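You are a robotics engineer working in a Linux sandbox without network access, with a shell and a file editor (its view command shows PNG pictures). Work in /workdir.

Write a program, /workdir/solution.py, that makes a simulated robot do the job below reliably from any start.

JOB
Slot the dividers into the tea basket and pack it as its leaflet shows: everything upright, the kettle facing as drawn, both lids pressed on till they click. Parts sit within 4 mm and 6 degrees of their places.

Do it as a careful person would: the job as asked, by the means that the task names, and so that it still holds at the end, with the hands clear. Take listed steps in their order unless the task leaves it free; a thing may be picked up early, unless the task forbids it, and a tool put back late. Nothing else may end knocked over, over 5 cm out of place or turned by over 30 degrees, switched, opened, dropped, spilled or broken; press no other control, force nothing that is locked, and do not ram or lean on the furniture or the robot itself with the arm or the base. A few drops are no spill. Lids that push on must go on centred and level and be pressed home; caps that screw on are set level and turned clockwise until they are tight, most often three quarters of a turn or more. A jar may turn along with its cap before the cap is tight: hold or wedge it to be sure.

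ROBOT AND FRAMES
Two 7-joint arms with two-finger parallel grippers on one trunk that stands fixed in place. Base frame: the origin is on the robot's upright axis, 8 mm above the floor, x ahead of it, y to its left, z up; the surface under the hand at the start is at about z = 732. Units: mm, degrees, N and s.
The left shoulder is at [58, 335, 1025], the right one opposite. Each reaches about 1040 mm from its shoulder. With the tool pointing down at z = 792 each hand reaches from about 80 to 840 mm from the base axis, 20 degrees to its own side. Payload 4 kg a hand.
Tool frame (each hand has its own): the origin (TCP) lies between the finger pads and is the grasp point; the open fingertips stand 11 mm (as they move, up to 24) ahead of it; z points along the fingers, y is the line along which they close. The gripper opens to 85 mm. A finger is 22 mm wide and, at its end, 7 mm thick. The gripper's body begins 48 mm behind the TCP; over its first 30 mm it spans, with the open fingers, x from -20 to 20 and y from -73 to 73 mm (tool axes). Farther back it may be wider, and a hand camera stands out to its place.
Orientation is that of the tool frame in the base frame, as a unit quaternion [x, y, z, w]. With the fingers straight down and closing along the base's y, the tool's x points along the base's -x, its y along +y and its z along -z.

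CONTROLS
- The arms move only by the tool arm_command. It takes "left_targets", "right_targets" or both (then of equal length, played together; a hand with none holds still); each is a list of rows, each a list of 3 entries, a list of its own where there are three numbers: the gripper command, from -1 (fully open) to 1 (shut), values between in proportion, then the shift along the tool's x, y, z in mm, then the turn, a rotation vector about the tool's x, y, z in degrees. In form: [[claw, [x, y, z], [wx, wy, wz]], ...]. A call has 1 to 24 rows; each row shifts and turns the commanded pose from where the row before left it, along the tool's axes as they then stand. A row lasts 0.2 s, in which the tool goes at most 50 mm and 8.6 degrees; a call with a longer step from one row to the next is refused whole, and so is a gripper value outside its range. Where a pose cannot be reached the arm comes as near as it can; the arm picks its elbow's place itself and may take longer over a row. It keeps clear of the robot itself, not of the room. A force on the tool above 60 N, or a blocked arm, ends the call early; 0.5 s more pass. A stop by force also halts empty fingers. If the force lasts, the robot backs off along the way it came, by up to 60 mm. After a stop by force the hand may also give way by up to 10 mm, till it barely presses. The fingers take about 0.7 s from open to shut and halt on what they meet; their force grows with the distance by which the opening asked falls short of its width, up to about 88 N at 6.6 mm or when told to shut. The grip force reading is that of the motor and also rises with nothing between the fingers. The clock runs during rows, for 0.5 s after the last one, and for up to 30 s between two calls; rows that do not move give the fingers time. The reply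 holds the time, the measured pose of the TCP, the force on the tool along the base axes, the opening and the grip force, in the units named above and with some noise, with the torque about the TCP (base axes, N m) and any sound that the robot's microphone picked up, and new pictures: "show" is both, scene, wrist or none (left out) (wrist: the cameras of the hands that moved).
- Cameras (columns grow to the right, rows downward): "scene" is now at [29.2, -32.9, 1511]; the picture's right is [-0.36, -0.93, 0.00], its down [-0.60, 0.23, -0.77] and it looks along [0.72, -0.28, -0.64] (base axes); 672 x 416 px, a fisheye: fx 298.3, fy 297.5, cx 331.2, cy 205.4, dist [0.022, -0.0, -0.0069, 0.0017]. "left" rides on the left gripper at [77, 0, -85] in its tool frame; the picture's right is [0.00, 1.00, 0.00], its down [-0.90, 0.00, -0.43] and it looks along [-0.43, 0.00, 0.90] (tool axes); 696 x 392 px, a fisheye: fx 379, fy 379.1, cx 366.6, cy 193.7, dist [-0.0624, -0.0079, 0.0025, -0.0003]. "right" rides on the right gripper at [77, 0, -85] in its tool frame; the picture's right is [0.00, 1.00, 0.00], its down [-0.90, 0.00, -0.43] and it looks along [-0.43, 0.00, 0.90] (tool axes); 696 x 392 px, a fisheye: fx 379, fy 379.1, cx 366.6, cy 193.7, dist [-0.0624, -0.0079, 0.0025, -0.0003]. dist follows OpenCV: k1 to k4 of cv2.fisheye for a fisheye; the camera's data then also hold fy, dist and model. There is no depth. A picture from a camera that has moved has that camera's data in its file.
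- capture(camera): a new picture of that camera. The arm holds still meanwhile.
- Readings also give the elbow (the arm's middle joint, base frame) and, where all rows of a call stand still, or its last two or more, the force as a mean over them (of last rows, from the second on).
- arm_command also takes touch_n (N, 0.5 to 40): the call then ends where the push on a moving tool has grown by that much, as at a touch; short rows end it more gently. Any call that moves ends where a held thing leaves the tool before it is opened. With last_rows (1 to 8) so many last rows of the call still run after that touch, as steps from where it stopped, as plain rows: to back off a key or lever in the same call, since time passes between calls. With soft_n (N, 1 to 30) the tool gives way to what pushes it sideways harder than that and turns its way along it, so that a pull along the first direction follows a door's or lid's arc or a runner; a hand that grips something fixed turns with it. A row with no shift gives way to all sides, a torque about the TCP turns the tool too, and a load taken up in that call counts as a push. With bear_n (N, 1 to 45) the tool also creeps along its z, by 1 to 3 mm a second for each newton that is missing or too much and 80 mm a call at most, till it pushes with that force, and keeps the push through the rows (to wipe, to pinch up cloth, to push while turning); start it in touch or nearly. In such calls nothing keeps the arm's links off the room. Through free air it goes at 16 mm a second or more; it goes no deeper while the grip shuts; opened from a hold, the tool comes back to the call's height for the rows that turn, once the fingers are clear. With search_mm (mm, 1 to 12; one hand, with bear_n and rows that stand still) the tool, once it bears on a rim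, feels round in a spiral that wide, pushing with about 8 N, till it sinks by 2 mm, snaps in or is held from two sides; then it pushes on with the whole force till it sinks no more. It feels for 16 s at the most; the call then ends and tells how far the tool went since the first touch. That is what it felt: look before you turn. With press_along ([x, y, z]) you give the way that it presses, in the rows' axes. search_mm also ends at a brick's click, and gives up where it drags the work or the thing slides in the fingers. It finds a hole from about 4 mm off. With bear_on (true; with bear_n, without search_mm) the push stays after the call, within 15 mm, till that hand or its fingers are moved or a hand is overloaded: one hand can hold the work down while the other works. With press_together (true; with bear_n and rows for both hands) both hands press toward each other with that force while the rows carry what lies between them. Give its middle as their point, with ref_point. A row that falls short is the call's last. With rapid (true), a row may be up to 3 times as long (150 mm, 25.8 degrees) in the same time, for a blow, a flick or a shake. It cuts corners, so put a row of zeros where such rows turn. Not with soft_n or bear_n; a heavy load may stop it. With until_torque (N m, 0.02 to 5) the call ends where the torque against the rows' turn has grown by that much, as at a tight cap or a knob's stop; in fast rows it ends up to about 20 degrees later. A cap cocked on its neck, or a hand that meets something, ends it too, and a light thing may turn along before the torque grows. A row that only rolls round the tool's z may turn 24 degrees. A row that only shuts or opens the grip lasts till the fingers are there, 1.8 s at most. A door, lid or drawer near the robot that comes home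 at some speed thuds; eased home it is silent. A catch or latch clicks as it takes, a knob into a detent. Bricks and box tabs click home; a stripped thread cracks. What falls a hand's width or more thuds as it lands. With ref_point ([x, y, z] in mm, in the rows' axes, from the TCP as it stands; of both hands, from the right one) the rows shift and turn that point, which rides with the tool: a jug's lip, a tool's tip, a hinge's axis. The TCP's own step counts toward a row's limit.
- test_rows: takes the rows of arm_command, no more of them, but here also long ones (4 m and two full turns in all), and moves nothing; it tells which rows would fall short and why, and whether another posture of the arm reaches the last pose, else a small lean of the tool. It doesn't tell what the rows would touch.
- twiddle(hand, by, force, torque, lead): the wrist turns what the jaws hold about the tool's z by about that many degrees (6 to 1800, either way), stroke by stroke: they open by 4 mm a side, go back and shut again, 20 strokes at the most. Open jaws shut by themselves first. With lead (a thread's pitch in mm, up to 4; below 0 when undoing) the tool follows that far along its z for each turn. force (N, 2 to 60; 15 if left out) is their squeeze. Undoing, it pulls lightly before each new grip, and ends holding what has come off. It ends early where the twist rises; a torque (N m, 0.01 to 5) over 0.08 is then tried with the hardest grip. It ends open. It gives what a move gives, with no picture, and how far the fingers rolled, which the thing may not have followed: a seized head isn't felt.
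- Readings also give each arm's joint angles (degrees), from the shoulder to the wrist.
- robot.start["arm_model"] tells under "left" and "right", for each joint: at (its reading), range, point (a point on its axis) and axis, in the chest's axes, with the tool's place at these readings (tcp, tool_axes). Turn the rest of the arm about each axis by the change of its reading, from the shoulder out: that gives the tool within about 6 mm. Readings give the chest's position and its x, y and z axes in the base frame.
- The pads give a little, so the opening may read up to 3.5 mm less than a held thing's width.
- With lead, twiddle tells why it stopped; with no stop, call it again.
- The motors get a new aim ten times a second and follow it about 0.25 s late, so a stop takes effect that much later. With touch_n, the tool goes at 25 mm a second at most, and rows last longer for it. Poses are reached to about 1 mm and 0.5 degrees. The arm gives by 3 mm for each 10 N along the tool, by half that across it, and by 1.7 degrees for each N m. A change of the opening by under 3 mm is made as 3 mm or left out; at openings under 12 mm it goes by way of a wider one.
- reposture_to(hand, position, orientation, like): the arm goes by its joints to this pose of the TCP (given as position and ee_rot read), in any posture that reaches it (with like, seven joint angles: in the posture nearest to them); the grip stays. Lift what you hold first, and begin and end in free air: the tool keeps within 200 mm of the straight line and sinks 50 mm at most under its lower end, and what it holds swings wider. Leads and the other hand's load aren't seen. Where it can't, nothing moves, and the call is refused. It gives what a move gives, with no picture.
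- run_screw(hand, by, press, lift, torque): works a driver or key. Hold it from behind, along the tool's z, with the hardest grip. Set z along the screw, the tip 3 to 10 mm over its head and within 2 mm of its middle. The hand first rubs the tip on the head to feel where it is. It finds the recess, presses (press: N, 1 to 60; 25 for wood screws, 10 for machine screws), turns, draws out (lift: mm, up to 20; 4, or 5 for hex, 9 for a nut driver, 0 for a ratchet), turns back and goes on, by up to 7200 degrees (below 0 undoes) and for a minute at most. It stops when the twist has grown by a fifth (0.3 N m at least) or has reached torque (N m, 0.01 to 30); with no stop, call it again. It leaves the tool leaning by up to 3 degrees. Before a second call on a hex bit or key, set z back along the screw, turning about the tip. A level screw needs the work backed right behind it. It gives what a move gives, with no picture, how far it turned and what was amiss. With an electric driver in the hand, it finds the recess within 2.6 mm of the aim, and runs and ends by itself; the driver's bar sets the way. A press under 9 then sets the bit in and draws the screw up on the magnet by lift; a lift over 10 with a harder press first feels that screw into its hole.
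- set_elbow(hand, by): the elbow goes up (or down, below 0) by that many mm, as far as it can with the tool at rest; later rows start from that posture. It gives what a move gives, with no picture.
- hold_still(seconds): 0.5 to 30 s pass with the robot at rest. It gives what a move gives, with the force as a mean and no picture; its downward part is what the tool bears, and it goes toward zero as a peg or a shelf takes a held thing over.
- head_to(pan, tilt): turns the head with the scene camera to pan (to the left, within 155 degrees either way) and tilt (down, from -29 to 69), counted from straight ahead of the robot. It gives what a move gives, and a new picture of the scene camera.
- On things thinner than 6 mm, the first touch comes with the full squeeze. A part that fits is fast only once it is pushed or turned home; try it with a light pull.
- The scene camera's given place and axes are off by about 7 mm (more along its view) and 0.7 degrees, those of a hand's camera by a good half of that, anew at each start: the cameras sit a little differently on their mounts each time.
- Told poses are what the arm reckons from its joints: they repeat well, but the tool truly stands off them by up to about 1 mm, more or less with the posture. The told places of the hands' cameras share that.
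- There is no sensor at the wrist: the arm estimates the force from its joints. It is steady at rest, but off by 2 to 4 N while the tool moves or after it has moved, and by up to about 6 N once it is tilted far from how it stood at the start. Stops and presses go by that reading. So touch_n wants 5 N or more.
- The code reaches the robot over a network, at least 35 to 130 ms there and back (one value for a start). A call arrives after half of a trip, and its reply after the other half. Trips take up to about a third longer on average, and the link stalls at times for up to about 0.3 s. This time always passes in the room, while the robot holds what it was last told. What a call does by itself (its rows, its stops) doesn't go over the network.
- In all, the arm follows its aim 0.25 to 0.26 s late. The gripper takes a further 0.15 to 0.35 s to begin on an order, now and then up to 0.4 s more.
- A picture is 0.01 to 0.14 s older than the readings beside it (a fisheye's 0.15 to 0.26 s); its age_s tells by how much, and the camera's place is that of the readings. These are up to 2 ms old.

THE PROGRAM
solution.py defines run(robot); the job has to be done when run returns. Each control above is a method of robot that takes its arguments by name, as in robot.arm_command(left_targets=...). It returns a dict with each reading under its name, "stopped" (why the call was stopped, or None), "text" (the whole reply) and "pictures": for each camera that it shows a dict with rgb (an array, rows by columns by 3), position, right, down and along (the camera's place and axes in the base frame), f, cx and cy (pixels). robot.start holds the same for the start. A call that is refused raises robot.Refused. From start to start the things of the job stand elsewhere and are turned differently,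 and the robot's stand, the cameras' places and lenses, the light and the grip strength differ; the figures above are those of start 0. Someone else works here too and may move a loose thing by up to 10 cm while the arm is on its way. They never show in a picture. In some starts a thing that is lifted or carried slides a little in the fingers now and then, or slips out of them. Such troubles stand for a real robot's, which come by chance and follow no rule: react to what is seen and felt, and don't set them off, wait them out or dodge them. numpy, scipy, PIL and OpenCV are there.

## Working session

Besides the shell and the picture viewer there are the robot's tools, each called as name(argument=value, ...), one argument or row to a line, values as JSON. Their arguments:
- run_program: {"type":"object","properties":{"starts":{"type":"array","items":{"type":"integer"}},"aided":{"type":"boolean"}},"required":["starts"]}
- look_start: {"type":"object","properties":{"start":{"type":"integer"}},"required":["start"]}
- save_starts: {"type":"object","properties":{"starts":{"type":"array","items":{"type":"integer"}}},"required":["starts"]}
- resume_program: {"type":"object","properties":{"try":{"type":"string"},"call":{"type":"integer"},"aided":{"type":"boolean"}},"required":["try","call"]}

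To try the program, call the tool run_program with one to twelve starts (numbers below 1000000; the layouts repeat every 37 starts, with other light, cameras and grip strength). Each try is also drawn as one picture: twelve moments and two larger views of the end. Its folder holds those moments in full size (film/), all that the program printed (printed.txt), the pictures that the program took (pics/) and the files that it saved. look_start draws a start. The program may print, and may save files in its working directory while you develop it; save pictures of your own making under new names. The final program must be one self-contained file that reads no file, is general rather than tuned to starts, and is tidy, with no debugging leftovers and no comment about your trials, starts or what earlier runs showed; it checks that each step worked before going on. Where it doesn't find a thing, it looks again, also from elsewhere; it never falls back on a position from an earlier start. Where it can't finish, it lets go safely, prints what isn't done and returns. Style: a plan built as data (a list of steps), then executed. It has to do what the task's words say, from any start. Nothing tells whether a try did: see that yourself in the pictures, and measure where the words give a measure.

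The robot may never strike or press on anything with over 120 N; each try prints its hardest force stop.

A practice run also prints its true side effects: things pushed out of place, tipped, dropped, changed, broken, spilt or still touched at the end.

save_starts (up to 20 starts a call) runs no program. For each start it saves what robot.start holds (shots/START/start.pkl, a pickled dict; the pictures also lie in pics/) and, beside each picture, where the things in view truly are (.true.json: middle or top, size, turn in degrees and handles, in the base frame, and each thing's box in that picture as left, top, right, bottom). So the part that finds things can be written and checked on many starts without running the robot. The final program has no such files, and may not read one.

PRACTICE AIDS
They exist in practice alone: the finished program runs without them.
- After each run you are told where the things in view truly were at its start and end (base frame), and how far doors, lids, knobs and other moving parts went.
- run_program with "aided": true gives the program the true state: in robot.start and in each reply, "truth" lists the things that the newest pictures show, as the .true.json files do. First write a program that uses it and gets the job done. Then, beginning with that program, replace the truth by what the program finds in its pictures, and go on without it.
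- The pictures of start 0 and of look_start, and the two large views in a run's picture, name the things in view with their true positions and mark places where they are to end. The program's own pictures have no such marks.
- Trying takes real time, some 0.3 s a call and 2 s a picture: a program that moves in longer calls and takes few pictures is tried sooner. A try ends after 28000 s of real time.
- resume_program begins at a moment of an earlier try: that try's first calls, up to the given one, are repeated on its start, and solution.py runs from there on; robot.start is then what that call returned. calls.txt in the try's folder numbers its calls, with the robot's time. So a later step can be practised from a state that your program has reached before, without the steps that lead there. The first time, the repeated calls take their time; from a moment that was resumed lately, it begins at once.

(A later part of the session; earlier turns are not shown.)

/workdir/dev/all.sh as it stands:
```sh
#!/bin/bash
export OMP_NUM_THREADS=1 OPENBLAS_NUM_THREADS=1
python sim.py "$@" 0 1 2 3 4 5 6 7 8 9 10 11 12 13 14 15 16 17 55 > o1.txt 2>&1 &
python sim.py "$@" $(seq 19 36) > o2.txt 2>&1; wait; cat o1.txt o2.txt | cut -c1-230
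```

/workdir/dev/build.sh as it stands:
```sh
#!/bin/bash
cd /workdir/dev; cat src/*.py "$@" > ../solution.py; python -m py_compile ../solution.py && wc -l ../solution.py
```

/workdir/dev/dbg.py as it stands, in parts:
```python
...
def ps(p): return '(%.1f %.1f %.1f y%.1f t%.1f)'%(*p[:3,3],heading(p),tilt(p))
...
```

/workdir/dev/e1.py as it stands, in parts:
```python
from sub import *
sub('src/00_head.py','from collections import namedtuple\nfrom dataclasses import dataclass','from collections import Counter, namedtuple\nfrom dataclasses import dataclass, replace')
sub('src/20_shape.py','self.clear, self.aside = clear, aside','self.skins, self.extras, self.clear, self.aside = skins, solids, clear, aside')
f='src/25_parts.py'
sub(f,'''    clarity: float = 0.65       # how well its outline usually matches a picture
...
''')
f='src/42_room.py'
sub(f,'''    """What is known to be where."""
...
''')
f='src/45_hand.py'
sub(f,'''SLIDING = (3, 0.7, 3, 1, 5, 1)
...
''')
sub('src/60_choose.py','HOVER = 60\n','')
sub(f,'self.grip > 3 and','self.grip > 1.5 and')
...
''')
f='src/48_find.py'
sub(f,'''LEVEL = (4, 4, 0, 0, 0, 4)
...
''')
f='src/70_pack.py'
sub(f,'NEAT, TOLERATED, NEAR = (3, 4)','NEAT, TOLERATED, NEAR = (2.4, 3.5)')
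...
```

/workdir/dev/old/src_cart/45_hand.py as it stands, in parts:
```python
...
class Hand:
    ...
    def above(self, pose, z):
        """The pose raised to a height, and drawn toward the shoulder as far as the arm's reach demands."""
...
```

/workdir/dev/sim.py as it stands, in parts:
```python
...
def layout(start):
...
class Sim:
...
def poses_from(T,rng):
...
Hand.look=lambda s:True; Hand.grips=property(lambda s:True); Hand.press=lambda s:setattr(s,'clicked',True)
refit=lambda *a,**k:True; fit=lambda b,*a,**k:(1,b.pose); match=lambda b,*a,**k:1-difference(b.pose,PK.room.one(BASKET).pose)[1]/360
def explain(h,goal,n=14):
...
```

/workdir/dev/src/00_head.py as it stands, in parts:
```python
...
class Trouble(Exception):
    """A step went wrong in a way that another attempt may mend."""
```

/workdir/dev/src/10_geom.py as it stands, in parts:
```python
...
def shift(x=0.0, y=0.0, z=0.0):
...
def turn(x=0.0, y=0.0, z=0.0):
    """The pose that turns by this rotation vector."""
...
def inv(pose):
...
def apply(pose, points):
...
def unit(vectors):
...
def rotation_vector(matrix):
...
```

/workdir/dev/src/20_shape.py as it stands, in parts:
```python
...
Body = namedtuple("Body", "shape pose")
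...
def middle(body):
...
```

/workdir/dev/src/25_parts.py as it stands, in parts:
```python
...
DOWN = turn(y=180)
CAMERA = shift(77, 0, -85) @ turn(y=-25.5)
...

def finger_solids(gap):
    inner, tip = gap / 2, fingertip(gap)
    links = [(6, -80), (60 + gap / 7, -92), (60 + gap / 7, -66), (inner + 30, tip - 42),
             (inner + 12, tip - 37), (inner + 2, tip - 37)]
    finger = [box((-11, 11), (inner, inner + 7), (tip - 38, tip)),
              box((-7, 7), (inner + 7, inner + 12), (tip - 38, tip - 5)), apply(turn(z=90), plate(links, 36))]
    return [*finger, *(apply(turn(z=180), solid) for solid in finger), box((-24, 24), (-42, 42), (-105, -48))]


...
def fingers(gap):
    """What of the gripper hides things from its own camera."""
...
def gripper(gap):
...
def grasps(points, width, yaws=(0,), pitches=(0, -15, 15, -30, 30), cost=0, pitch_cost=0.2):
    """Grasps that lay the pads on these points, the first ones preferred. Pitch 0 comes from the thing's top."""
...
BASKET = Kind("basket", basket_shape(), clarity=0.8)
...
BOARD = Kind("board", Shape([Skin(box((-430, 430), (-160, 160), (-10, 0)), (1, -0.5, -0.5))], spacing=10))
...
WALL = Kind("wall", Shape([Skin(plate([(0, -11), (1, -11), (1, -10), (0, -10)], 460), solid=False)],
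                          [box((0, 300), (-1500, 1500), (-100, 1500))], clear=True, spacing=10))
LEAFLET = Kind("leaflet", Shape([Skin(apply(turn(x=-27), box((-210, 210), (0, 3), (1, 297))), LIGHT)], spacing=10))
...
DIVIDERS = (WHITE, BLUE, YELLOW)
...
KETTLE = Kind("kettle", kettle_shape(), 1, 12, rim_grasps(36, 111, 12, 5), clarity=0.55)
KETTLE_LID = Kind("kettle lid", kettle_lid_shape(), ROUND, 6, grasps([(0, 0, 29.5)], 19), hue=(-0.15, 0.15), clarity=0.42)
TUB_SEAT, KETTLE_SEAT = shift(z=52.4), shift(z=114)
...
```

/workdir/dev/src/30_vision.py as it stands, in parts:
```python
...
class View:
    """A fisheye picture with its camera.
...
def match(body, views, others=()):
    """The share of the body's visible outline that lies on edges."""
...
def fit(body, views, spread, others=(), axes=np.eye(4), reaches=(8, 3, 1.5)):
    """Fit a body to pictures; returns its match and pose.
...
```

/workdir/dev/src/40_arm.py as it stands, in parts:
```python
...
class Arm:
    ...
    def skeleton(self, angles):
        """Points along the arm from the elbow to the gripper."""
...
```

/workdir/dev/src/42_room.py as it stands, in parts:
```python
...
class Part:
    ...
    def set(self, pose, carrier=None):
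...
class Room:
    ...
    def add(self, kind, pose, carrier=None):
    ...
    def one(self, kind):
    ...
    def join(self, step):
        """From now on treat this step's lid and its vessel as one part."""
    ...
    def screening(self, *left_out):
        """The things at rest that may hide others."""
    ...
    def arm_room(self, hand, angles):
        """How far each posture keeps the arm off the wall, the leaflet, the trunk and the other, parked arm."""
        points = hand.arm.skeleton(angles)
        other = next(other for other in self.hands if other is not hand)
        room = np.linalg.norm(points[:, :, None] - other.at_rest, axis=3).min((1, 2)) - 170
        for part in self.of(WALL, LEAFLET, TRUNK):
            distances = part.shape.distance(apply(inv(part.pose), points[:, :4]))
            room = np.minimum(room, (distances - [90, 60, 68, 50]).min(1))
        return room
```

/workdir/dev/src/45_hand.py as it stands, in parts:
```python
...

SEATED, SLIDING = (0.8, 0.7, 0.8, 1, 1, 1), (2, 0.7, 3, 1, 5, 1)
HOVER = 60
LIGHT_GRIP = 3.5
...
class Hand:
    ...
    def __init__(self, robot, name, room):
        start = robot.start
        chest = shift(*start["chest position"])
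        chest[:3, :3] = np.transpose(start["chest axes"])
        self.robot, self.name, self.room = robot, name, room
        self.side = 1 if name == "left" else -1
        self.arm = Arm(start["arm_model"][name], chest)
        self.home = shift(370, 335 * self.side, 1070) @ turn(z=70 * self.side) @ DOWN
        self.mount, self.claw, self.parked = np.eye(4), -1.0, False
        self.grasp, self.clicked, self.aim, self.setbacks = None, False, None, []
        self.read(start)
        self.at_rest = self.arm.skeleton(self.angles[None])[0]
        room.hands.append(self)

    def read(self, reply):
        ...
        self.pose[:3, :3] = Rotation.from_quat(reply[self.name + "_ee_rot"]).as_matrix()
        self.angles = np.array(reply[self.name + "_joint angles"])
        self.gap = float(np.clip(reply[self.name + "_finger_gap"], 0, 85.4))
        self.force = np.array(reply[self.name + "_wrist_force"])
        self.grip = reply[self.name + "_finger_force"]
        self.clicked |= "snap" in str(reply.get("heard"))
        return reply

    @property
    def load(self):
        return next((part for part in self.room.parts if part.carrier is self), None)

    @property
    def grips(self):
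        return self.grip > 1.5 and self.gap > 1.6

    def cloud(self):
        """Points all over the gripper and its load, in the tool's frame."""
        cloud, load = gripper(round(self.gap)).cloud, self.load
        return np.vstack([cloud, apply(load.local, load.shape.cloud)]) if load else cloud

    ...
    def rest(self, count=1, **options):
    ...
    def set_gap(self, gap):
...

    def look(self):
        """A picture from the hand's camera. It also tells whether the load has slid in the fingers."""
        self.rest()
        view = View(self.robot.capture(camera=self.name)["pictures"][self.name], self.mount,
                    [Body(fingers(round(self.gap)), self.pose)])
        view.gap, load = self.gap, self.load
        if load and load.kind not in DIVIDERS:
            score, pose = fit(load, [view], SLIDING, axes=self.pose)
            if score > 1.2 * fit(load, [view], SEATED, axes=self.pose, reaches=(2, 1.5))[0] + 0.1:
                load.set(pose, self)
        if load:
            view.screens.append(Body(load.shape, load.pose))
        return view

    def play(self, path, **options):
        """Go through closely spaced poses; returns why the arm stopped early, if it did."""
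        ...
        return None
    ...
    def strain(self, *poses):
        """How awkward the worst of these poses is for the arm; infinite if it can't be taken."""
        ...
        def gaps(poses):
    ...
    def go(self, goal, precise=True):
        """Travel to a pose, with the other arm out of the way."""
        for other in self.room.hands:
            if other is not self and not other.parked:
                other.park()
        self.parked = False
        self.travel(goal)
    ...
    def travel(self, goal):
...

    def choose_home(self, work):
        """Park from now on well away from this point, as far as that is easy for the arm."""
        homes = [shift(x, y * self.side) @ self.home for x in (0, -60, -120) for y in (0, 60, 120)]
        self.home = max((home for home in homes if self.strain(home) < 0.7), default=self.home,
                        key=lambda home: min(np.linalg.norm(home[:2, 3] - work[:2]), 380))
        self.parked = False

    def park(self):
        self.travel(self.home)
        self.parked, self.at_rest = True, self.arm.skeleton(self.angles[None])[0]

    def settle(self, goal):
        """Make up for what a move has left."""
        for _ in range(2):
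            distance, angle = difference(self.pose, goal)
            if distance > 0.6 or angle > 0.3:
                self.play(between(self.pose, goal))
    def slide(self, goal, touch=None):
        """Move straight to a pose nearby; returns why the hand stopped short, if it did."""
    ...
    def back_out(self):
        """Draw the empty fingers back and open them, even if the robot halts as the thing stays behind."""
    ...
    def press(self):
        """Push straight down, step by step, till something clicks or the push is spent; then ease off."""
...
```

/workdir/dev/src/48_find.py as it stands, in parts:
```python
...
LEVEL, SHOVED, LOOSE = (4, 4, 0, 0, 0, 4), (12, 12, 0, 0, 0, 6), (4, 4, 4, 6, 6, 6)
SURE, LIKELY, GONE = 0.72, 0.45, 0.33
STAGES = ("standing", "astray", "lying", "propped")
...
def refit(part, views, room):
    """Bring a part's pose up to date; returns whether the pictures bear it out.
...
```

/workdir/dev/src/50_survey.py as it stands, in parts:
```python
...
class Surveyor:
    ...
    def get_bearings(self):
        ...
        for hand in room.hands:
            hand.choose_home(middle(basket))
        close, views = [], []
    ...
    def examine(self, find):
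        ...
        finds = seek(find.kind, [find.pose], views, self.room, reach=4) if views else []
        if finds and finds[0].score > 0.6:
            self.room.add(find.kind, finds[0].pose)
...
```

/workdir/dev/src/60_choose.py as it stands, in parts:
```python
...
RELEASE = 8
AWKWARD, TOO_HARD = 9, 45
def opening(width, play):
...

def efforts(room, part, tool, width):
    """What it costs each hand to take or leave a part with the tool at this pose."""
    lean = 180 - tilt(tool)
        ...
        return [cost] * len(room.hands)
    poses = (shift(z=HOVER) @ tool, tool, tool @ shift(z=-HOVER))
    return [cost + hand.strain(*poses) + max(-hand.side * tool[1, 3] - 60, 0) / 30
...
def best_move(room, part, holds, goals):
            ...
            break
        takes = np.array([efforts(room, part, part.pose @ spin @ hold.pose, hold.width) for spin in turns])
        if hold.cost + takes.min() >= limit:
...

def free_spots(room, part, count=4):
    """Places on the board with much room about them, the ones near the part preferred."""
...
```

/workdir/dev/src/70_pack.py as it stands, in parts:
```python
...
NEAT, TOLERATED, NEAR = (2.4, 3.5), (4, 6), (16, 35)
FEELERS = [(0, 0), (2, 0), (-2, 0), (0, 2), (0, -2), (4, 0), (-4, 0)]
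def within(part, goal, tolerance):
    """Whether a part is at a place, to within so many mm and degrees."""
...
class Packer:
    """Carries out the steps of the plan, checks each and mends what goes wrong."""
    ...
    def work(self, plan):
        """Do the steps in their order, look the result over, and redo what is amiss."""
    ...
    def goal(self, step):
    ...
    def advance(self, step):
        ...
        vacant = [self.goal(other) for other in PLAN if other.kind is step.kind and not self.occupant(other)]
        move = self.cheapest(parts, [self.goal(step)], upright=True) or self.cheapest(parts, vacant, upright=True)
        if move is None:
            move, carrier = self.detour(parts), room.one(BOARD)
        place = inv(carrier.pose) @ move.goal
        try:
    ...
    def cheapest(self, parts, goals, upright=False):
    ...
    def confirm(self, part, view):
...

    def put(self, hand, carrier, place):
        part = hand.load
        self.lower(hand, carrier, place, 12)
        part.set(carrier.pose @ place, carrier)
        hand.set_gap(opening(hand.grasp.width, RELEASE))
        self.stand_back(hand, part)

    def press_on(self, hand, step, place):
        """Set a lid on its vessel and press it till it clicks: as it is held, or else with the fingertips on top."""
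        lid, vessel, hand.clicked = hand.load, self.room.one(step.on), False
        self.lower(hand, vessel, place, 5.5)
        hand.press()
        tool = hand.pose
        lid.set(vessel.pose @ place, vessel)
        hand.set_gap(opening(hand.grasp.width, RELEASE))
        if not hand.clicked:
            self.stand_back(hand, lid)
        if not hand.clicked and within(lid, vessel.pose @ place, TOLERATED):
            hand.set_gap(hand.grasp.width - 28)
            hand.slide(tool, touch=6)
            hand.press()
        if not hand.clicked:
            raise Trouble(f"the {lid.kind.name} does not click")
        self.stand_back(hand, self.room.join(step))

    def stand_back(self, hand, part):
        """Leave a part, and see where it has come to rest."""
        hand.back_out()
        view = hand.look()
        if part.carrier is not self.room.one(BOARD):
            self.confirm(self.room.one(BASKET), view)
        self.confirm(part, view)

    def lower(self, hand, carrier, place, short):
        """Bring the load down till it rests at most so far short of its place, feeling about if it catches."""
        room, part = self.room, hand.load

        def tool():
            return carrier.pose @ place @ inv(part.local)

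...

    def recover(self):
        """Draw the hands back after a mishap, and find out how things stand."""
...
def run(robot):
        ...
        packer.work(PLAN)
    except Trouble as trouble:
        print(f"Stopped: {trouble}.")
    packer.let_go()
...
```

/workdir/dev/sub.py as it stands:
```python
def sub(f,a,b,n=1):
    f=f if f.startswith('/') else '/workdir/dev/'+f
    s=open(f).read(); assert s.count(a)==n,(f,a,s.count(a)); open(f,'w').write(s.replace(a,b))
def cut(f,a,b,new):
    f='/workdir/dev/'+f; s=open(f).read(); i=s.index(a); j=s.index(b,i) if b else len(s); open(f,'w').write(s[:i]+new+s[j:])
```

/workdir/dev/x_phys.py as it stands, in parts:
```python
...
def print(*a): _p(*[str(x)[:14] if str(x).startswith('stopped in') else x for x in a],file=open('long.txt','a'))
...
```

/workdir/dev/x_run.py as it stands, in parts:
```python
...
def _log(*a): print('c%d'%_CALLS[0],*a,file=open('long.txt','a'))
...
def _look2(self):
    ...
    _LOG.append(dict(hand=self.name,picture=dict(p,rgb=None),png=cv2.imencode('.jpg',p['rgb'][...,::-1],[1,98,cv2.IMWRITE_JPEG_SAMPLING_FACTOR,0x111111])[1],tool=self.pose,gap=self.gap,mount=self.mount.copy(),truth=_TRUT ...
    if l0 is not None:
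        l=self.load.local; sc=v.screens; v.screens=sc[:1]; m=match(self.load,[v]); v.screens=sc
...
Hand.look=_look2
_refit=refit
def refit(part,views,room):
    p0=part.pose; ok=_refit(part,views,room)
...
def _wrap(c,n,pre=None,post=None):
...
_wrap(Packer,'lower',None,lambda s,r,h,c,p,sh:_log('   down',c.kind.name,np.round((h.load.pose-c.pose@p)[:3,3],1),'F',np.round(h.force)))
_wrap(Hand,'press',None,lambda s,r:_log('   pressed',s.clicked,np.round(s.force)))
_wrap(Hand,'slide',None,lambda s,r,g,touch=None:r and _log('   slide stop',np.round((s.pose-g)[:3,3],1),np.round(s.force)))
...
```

View /workdir/v/a.png

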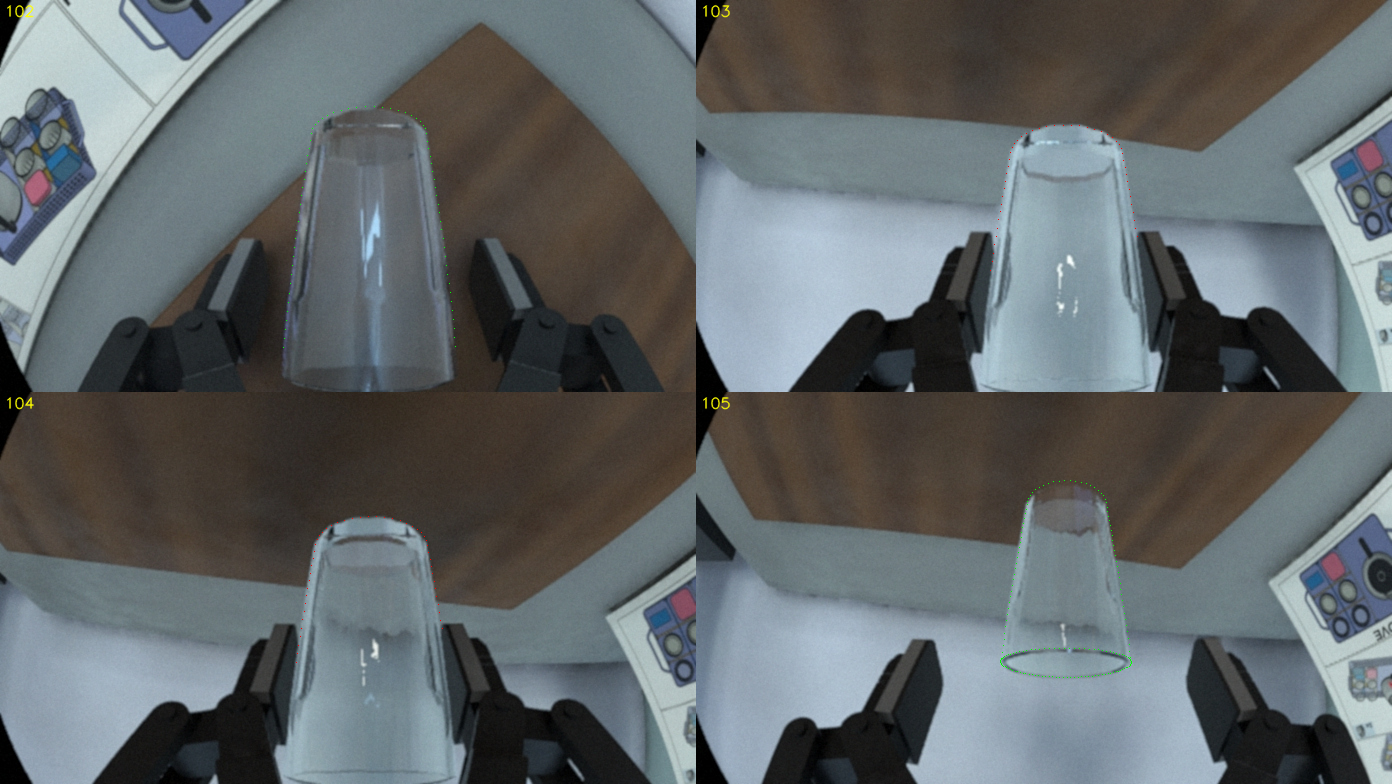

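```bash
cd /workdir/dev; cat > e2.py <<'EOF'
from sub import *
sub('src/00_head.py','''may mend."""
''','''may mend."""


class Impasse(Exception):
    """A step went wrong in a way that another attempt would make worse."""
''')
f='src/25_parts.py'
sub(f,'clarity=0.42','clarity=0.34')
sub(f,'''def finger_solids(gap):''','''def facing(tool, point):
    """The tool's pose, turned about its camera just so far that the point is well in the picture."""
    camera = tool @ CAMERA
    sight = unit(apply(inv(camera), point))
    wanted = unit(np.r_[np.clip(sight[:2], (0.05, -0.45), (0.15, 0.45)), 1])
    return camera @ turn(*unit(np.cross(wanted, sight)) * np.degrees(np.arccos(wanted @ sight))) @ inv(CAMERA)


def finger_solids(gap):''')
f='src/42_room.py'
sub(f,'''        other = next(other for other in self.hands if other is not hand)
        room = np.linalg.norm(points[:, :, None] - other.at_rest,''','''        room = np.linalg.norm(points[:, :, None] - hand.other.at_rest,''')
f='src/45_hand.py'
sub(f,'''SEATED, SLIDING = (0.8, 0.7, 0.8, 1, 1, 1), (2, 0.7, 3, 1, 5, 1)
''','')
sub(f,'self.home = shift(370','self.home = self.lookout = shift(370')
sub(f,'''    @property
    def load(self):''','''    @property
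    def other(self):
        return next(hand for hand in self.room.hands if hand is not self)

    @property
    def load(self):''')
cut(f,'    def look(self):','    def play(','''    def look(self):
        self.rest()
        view = View(self.robot.capture(camera=self.name)["pictures"][self.name], self.mount,
                    [Body(fingers(round(self.gap)), self.pose)])
        view.gap = self.gap
        if self.load:
            view.screens.append(Body(self.load.shape, self.load.pose))
        return view

''')
sub(f,'''        for other in self.room.hands:
            if other is not self and not other.parked:
                other.park()
''','''        if not self.other.parked:
            self.other.park()
''')
cut(f,'    def choose_home(','    def settle(','''    def choose_home(self, work):
        """Park from now on well away from this point but watching it, in a way that is easy for the arm."""
        def cost(home):
            lookout = facing(home, work)
            nearness = 380 - np.linalg.norm(lookout[:2, 3] - work[:2])
            return self.strain(home, lookout) + max(nearness, 0) / 60 + max(-nearness, 0) / 300

        self.home = min((shift(x, y * self.side, 1070) @ turn(z=yaw * self.side) @ DOWN
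                         for x in (370, 310, 250) for y in (335, 395, 455) for yaw in (10, 40, 70)), key=cost)
        self.lookout, self.parked = facing(self.home, work), False

    def park(self):
        self.travel(self.home if self.load else self.lookout)
        self.parked, self.at_rest = True, self.arm.skeleton(self.angles[None])[0]

''')
f='src/48_find.py'
sub(f,'''SURE, LIKELY, GONE''','''SEATED, SLIDING = (0.8, 0.7, 0.8, 1, 1, 1), (3, 0.7, 3, 1, 5, 1)
SURE, LIKELY, GONE''')
s=open(f).read().rstrip('\n')+'''


def refit_load(hand, view, room):
    """Find out, from the hand's own view and one from the side, whether its load has slid in the fingers."""
    load, basket, aside = hand.load, room.one(BASKET), hand.other.look()
    aside.screens.append(Body(gripper(round(hand.gap)), hand.pose))
    score, pose = fit(basket, [aside], (2, 2, 2, 0, 0, 0), [load, *room.screening(basket)], reaches=(4, 1.5))
    if score > LIKELY:
        aside.told = basket.pose @ inv(pose) @ aside.told
    view.screens.pop()
    views, others = [aside] if load.kind in DIVIDERS else [aside, view], room.screening()
    score, pose = fit(load, views, SLIDING, others, hand.pose)
    if score > 1.2 * fit(load, views, SEATED, others, hand.pose, (2, 1.5))[0] + 0.1:
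        load.set(pose, hand)


'''
open(f,'w').write(s)
f='src/50_survey.py'
sub(f,'hand.choose_home(middle(basket))','hand.choose_home(middle(basket) + [0, 0, 50])')
sub(f,'finds[0].score > 0.6:','finds[0].score > (0.5 if self.rounds else 0.6):')
f='src/60_choose.py'
sub(f,'''def efforts(room, part, tool, width):
    """What it costs each hand to take or leave a part with the tool at this pose."""''','''def efforts(room, part, tool, width, rise=85):
    """What it costs each hand to take or leave a part with the tool at this pose, and to hold it so far above."""''')
sub(f,'poses = (shift(z=HOVER) @ tool,','poses = (shift(z=rise) @ tool,')
sub(f,'part.pose @ spin @ hold.pose, hold.width)','part.pose @ spin @ hold.pose, hold.width, HOVER)')
sub(f,'''def free_spots(''','''def best_touch(room, part, x, gap):
    """The hand and the tool's pose that most easily set the fingertips on a part's top, x from its middle."""
    point = (x, 0, part.shape.corners[:, 2].max() + 10)
    tools = [part.pose @ hold.pose for hold in grasps([point], gap, range(0, 360, 45))]
    costs = np.array([efforts(room, part, tool, gap, 0) for tool in tools])
    if costs.min() > TOO_HARD:
        raise Trouble(f"the top of the {part.kind.name} is out of reach")
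    i, k = np.unravel_index(costs.argmin(), costs.shape)
    return room.hands[k], tools[i]


def free_spots(''')
f='src/70_pack.py'
sub(f,'''        move = self.cheapest(parts, [self.goal(step)], upright=True) or self.cheapest(parts, vacant, upright=True)
''','''        move = self.cheapest(parts, [self.goal(step)], upright=True)
        if move is None or move.cost > 1.5 * AWKWARD:
            move = self.cheapest([part for part in parts if part.carrier is not carrier], vacant, upright=True) or move
''')
cut(f,'    def put(self','    def stand_back(self','''    def put(self, hand, carrier, place):
        part = hand.load
        short = self.lower(hand, carrier, place, 12)
        part.set(carrier.pose @ place, carrier)
        hand.set_gap(opening(hand.grasp.width, RELEASE))
        if part.kind in DIVIDERS and carrier.kind is BASKET and short > 3:
            for end in (1, -1, 1):
                hand.back_out()
                hand, short = self.touch(part, end * (part.shape.corners[:, 0].max() - 30), 0, 15)
            if short > 3:
                raise Impasse(f"the {part.kind.name} is jammed")
        self.stand_back(hand, part)

    def press_on(self, hand, step, place):
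        """Set a lid on its vessel and press it till it clicks: as it is held, or else with the fingertips on top."""
        lid, vessel, width, hand.clicked = hand.load, self.room.one(step.on), hand.grasp.width, False
        self.lower(hand, vessel, place, 5.5)
        hand.press()
        lid.set(vessel.pose @ place, vessel)
        hand.set_gap(opening(width, RELEASE))
        if not hand.clicked:
            self.stand_back(hand, lid)
        if not hand.clicked and within(lid, vessel.pose @ place, TOLERATED):
            hand, _ = self.touch(lid, 0, max(width - 28, 0), 6)
            hand.press()
        if not hand.clicked:
            raise Trouble(f"the {lid.kind.name} does not click")
        self.stand_back(hand, self.room.join(step))

    def touch(self, part, x, gap, force):
        """Set fingertips on a part's top, x from its middle; returns the hand and how far short it stopped."""
        hand, tool = best_touch(self.room, part, x, gap)
        hand.clicked = False
        hand.go(tool @ shift(z=-HOVER))
        hand.set_gap(gap)
        hand.slide(shift(z=-1.5) @ tool, touch=force)
        return hand, (hand.pose - tool)[2, 3]

''')
cut(f,'    def lower(self','    def recover(self','''    def lower(self, hand, carrier, place, allowance):
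        """Bring the load down, feeling about if it catches farther short of its place than is allowed.

        A divider that takes the basket up with it is set back as it was. Returns how far short the load is.
        """
        room, part, basket = self.room, hand.load, self.room.one(BASKET)

        def tool():
            return carrier.pose @ place @ inv(part.local)

        def check():
            view = hand.look()
            if not hand.grips:
                raise Trouble(f"the {part.kind.name} has slipped out")
            if carrier.kind is not BOARD:
                self.confirm(basket, view)
            return view

        self.focus, hand.aim = (carrier.pose @ place)[:3, 3], tool()
        rise = next((rise for rise in range(30, 200, 10)
                     if room.gaps(apply(shift(z=rise) @ tool(), hand.cloud()), [part]).min() > 12), 200)
        hand.go(shift(z=rise) @ tool())
        for offset in FEELERS:
            refit_load(hand, check(), room)
            aim = shift(*(carrier.pose @ place)[:3, :2] @ offset) @ tool()
            hand.settle(shift(z=rise) @ aim)
            if not hand.slide(shift(z=4) @ aim, touch=8):
                hand.settle(shift(z=4) @ aim)
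                hand.slide(shift(z=-1.5) @ aim, touch=6)
            view, short = check(), (hand.pose - aim)[2, 3]
            if short < allowance:
                return short
            refit_load(hand, view, room)
            hand.slide(shift(z=short) @ tool(), touch=8)
            hand.slide(shift(z=rise) @ tool())
            if part.kind in DIVIDERS and carrier is basket and not refit(basket, [hand.look()], room):
                hand.slide(shift(z=short) @ tool(), touch=8)
                return short
        raise Trouble(f"the {part.kind.name} does not go into its place")

''')
sub(f,'except Trouble as trouble:\n        print','except (Trouble, Impasse) as trouble:\n        print')
f='x_run.py'
cut(f,'    if l0 is not None:','    return v','')
sub(f,'_refit=refit\n','''_refit_load=refit_load
def refit_load(hand,view,room):
    l0=hand.load.pose; m0=middle(hand.load); _refit_load(hand,view,room); l=hand.load.pose
    _log('   load',view.index,'m%.2f'%match(hand.load,[view]),'gap %.1f grip %.0f'%(hand.gap,hand.grip),*(('SLID',np.round((middle(hand.load)-m0)@hand.pose[:3,:3],1),np.round(rotation_vector(l@inv(l0))@hand.pose[:3,:3],1)) if np.abs(l-l0).max()>1e-6 else ()))
_refit=refit
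''')
sub(f,"_wrap(Hand,'press'","_wrap(Packer,'touch',None,lambda s,r,p,*a:_log('   touch',p.kind.name,r[0].name,'%.1f'%r[1]))\n_wrap(Hand,'press'")
sub('sim.py','refit=lambda *a,**k:True;','refit=refit_load=lambda *a,**k:True;')
EOF
python e2.py && ./build.sh x_run.py; export OMP_NUM_THREADS=1; cat > t.py <<'EOF'
import sys; sys.argv=['x']
exec(open('sim.py').read().split("if __name__")[0])
for s in (0,1,11,22,35,36,27,6):
    board,wall,L=poses_from(layout(s),None); R=Sim(s); P=Packer(R); room=P.room; p=dict(L); b=room.add(BASKET,p[BASKET]); room.add(LEAFLET,p[LEAFLET]); room.one(WALL).set(board@shift(wall))
    for h in P.hands:
        t=time.time(); w=middle(b)+[0,0,50]; h.choose_home(w); print(s,h.name,ps(h.home),ps(h.lookout),'strain %.2f'%h.strain(h.lookout),'d%.0f'%np.linalg.norm(h.lookout[:2,3]-w[:2]),'cam%.0f'%np.linalg.norm((h.lookout@CAMERA)[:3,3]-w),'%.1fs'%(time.time()-t))
EOF
python t.py
```

```text
1970 ../solution.py
0 left (250.0 455.0 1070.0 y-170.0 t180.0) (274.6 422.8 1103.0 y-169.2 t149.7) strain 0.51 d573 cam736 0.1s
0 right (310.0 -335.0 1070.0 y110.0 t180.0) (350.2 -275.5 1062.5 y131.8 t147.5) strain 1.56 d381 cam542 0.1s
1 left (250.0 455.0 1070.0 y-170.0 t180.0) (270.6 420.6 1096.5 y-171.5 t152.7) strain 0.50 d482 cam647 0.1s
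1 right (250.0 -395.0 1070.0 y140.0 t180.0) (277.5 -338.9 1080.0 y153.2 t148.0) strain 1.49 d454 cam610 0.1s
11 left (250.0 455.0 1070.0 y-170.0 t180.0) (262.0 397.7 1095.7 y-178.8 t146.4) strain 0.71 d615 cam768 0.1s
11 right (250.0 -455.0 1070.0 y170.0 t180.0) (270.2 -438.3 1092.4 y168.3 t159.9) strain 0.43 d364 cam546 0.1s
22 left (250.0 455.0 1070.0 y-170.0 t180.0) (275.2 420.2 1105.2 y-169.3 t147.9) strain 0.53 d608 cam764 0.1s
22 right (310.0 -335.0 1070.0 y110.0 t180.0) (353.2 -282.5 1066.0 y129.4 t148.8) strain 1.84 d376 cam535 0.1s
35 left (250.0 455.0 1070.0 y-170.0 t180.0) (271.7 414.8 1101.0 y-172.0 t148.7) strain 0.56 d557 cam713 0.1s
35 right (250.0 -395.0 1070.0 y140.0 t180.0) (279.6 -346.9 1082.2 y152.0 t151.6) strain 1.66 d427 cam587 0.1s
36 left (250.0 455.0 1070.0 y-170.0 t180.0) (279.0 431.5 1109.7 y-165.3 t147.9) strain 0.47 d621 cam781 0.1s
36 right (370.0 -335.0 1070.0 y110.0 t180.0) (413.5 -273.6 1064.7 y132.7 t145.8) strain 1.49 d408 cam566 0.1s
27 left (250.0 455.0 1070.0 y-170.0 t180.0) (276.6 428.6 1105.1 y-167.2 t149.9) strain 0.47 d567 cam730 0.1s
27 right (370.0 -335.0 1070.0 y110.0 t180.0) (405.8 -266.8 1058.7 y134.9 t145.3) strain 1.51 d375 cam534 0.1s
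6 left (250.0 455.0 1070.0 y-170.0 t180.0) (267.5 412.5 1095.0 y-174.2 t151.2) strain 0.56 d499 cam660 0.1s
6 right (250.0 -395.0 1070.0 y170.0 t180.0) (269.9 -365.0 1094.1 y171.0 t155.2) strain 2.28 d428 cam597 0.1s
```

```bash
cd /workdir/dev; python - <<'EOF'
from sub import *
sub('src/45_hand.py','for x in (370, 310, 250) for y in (335, 395, 455) for yaw in (10, 40, 70)), key=cost)','for x in (370, 310, 250, 200) for y in (335, 395, 455) for yaw in (10, 40, 70, 200,230,260,290)), key=cost)')
EOF
python t.py
```

```text
0 left (370.0 335.0 1070.0 y50.0 t180.0) (401.9 305.9 1083.7 y57.1 t156.5) strain 0.39 d403 cam577 0.3s
0 right (370.0 -335.0 1070.0 y-80.0 t180.0) (378.0 -311.5 1098.0 y-75.0 t158.5) strain 0.33 d386 cam572 0.3s
1 left (370.0 395.0 1070.0 y50.0 t180.0) (385.2 366.4 1089.4 y51.5 t158.6) strain 0.36 d377 cam554 0.3s
1 right (370.0 -335.0 1070.0 y-80.0 t180.0) (362.9 -308.4 1107.7 y-70.6 t155.2) strain 0.46 d382 cam570 0.3s
11 left (370.0 335.0 1070.0 y20.0 t180.0) (397.6 284.0 1083.1 y32.4 t150.8) strain 0.39 d463 cam625 0.3s
11 right (200.0 -455.0 1070.0 y-80.0 t180.0) (217.5 -432.8 1095.6 y-77.6 t157.7) strain 0.55 d397 cam575 0.3s
22 left (370.0 335.0 1070.0 y50.0 t180.0) (403.6 302.7 1087.4 y57.0 t153.9) strain 0.39 d437 cam603 0.3s
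22 right (370.0 -335.0 1070.0 y-80.0 t180.0) (384.1 -313.1 1095.0 y-77.0 t158.9) strain 0.46 d372 cam553 0.3s
35 left (370.0 335.0 1070.0 y50.0 t180.0) (391.9 303.6 1089.9 y53.3 t156.1) strain 0.35 d400 cam568 0.3s
35 right (310.0 -335.0 1070.0 y-80.0 t180.0) (322.2 -311.8 1097.2 y-76.1 t158.0) strain 0.42 d372 cam549 0.3s
36 left (370.0 335.0 1070.0 y80.0 t180.0) (389.6 310.4 1100.0 y77.0 t154.6) strain 0.37 d458 cam631 0.3s
36 right (370.0 -335.0 1070.0 y-50.0 t180.0) (416.7 -306.5 1080.9 y-61.4 t152.3) strain 0.46 d428 cam594 0.3s
27 left (370.0 335.0 1070.0 y80.0 t180.0) (381.1 310.7 1099.1 y75.4 t157.0) strain 0.34 d409 cam590 0.3s
27 right (370.0 -335.0 1070.0 y-50.0 t180.0) (407.2 -306.4 1082.0 y-58.9 t155.7) strain 0.41 d404 cam576 0.3s
6 left (370.0 395.0 1070.0 y20.0 t180.0) (396.1 349.0 1079.0 y30.5 t152.8) strain 0.36 d387 cam551 0.3s
6 right (250.0 -335.0 1070.0 y-80.0 t180.0) (259.0 -310.3 1099.9 y-74.8 t157.0) strain 0.53 d392 cam570 0.3s
```

```bash
cd /workdir/dev; python - <<'EOF'
from sub import *
sub('src/45_hand.py','for x in (370, 310, 250, 200) for y in (335, 395, 455) for yaw in (10, 40, 70, 200,230,260,290)), key=cost)','for x in (370, 310, 250, 200) for y in (335, 395, 455) for yaw in (200, 230, 260)), key=cost)')
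EOF
./build.sh x_run.py; timeout 575 ./all.sh
```

```text
1970 ../solution.py
```

```bash
cd /workdir/dev; sleep 45; cat o1.txt o2.txt | cut -c1-200; pgrep -fa sim.py
```

```text
0 t47 rows1620 rep7 cup:r1L cup:r5U 
1 t13 rows1330 rep10 
2 t14 rows1308 rep24 pink lid:r11 
3 t39 rows1802 rep12 pink lid:r15 tissue p:r4L tissue p:r8U glass:r5U 
4 t15 rows1341 rep3 
5 t60 rows1707 rep4 sugar tu:r2L sugar tu:r5U glass:r3L glass:r5U 
6 t24 rows1555 rep10 sugar tu:r4L sugar tu:r6U pink lid:r12 
7 t12 rows1279 rep15 
8 t68 rows1786 rep9 glass:r26L glass:r5U glass:r2L glass:r5U 
9 t13 rows1331 rep8 
10 t51 rows1911 rep6 tissue p:r3L tissue p:r6U glass:r2L glass:r5U 
11 t49 rows1741 rep11 yellow d:r11 cup:r2L cup:r6U pink lid:r16 
12 t13 rows1406 rep15 sugar tu:r14 
13 t13 rows1323 rep10 pink lid:r10 
14 t53 rows1985 rep6 cup:r2L cup:r5U pink lid:r9 tissue p:l4L tissue p:l7U 
15 t49 rows1879 rep14 blue div:l11 tissue p:r6L tissue p:r7U glass:r2L glass:r5U 
16 t21 rows1399 rep8 yellow d:l13 
19 t16 rows1382 rep14 yellow d:l9 pink lid:r11 
20 t13 rows1377 rep11 pink lid:r16 
21 t42 rows1636 rep16 cup:r3L cup:r6U 
22 t16 rows1400 rep16 
23 t53 rows1674 rep11 sugar tu:r5L sugar tu:r7U glass:r2L glass:r5U 
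24 t18 rows1332 rep4 yellow d:l13 sugar tu:r10 
25 t14 rows1485 rep7 
26 t12 rows1507 rep10 sugar tu:r11 
27 t39 rows1665 rep0 cup:r9 sugar tu:l10 pink lid:r10 tissue p:r3L tissue p:r6U tissue p:r15 
28 t51 rows1701 rep12 cup:r2L cup:r1L cup:r14U 
29 t15 rows1577 rep16 pink lid:r15 
30 t49 rows1727 rep16 sugar tu:r3L sugar tu:r6U glass:r2L glass:r5U 
31 t80 rows1854 rep12 cup:r2L cup:r6U glass:r3L glass:r5U 
32 t49 rows1608 rep14 cup:r3L cup:r6U pink lid:r11 
33 t55 rows1894 rep17 cup:r2L cup:r5U tissue p:r5L tissue p:r6U 
34 t17 rows1333 rep2 
35 t12 rows1305 rep17 
36 t16 rows1087 rep12 !!pink lid: there is no way to move the pink lid !!pink lid: there is no way to move the pink lid FAIL 
```

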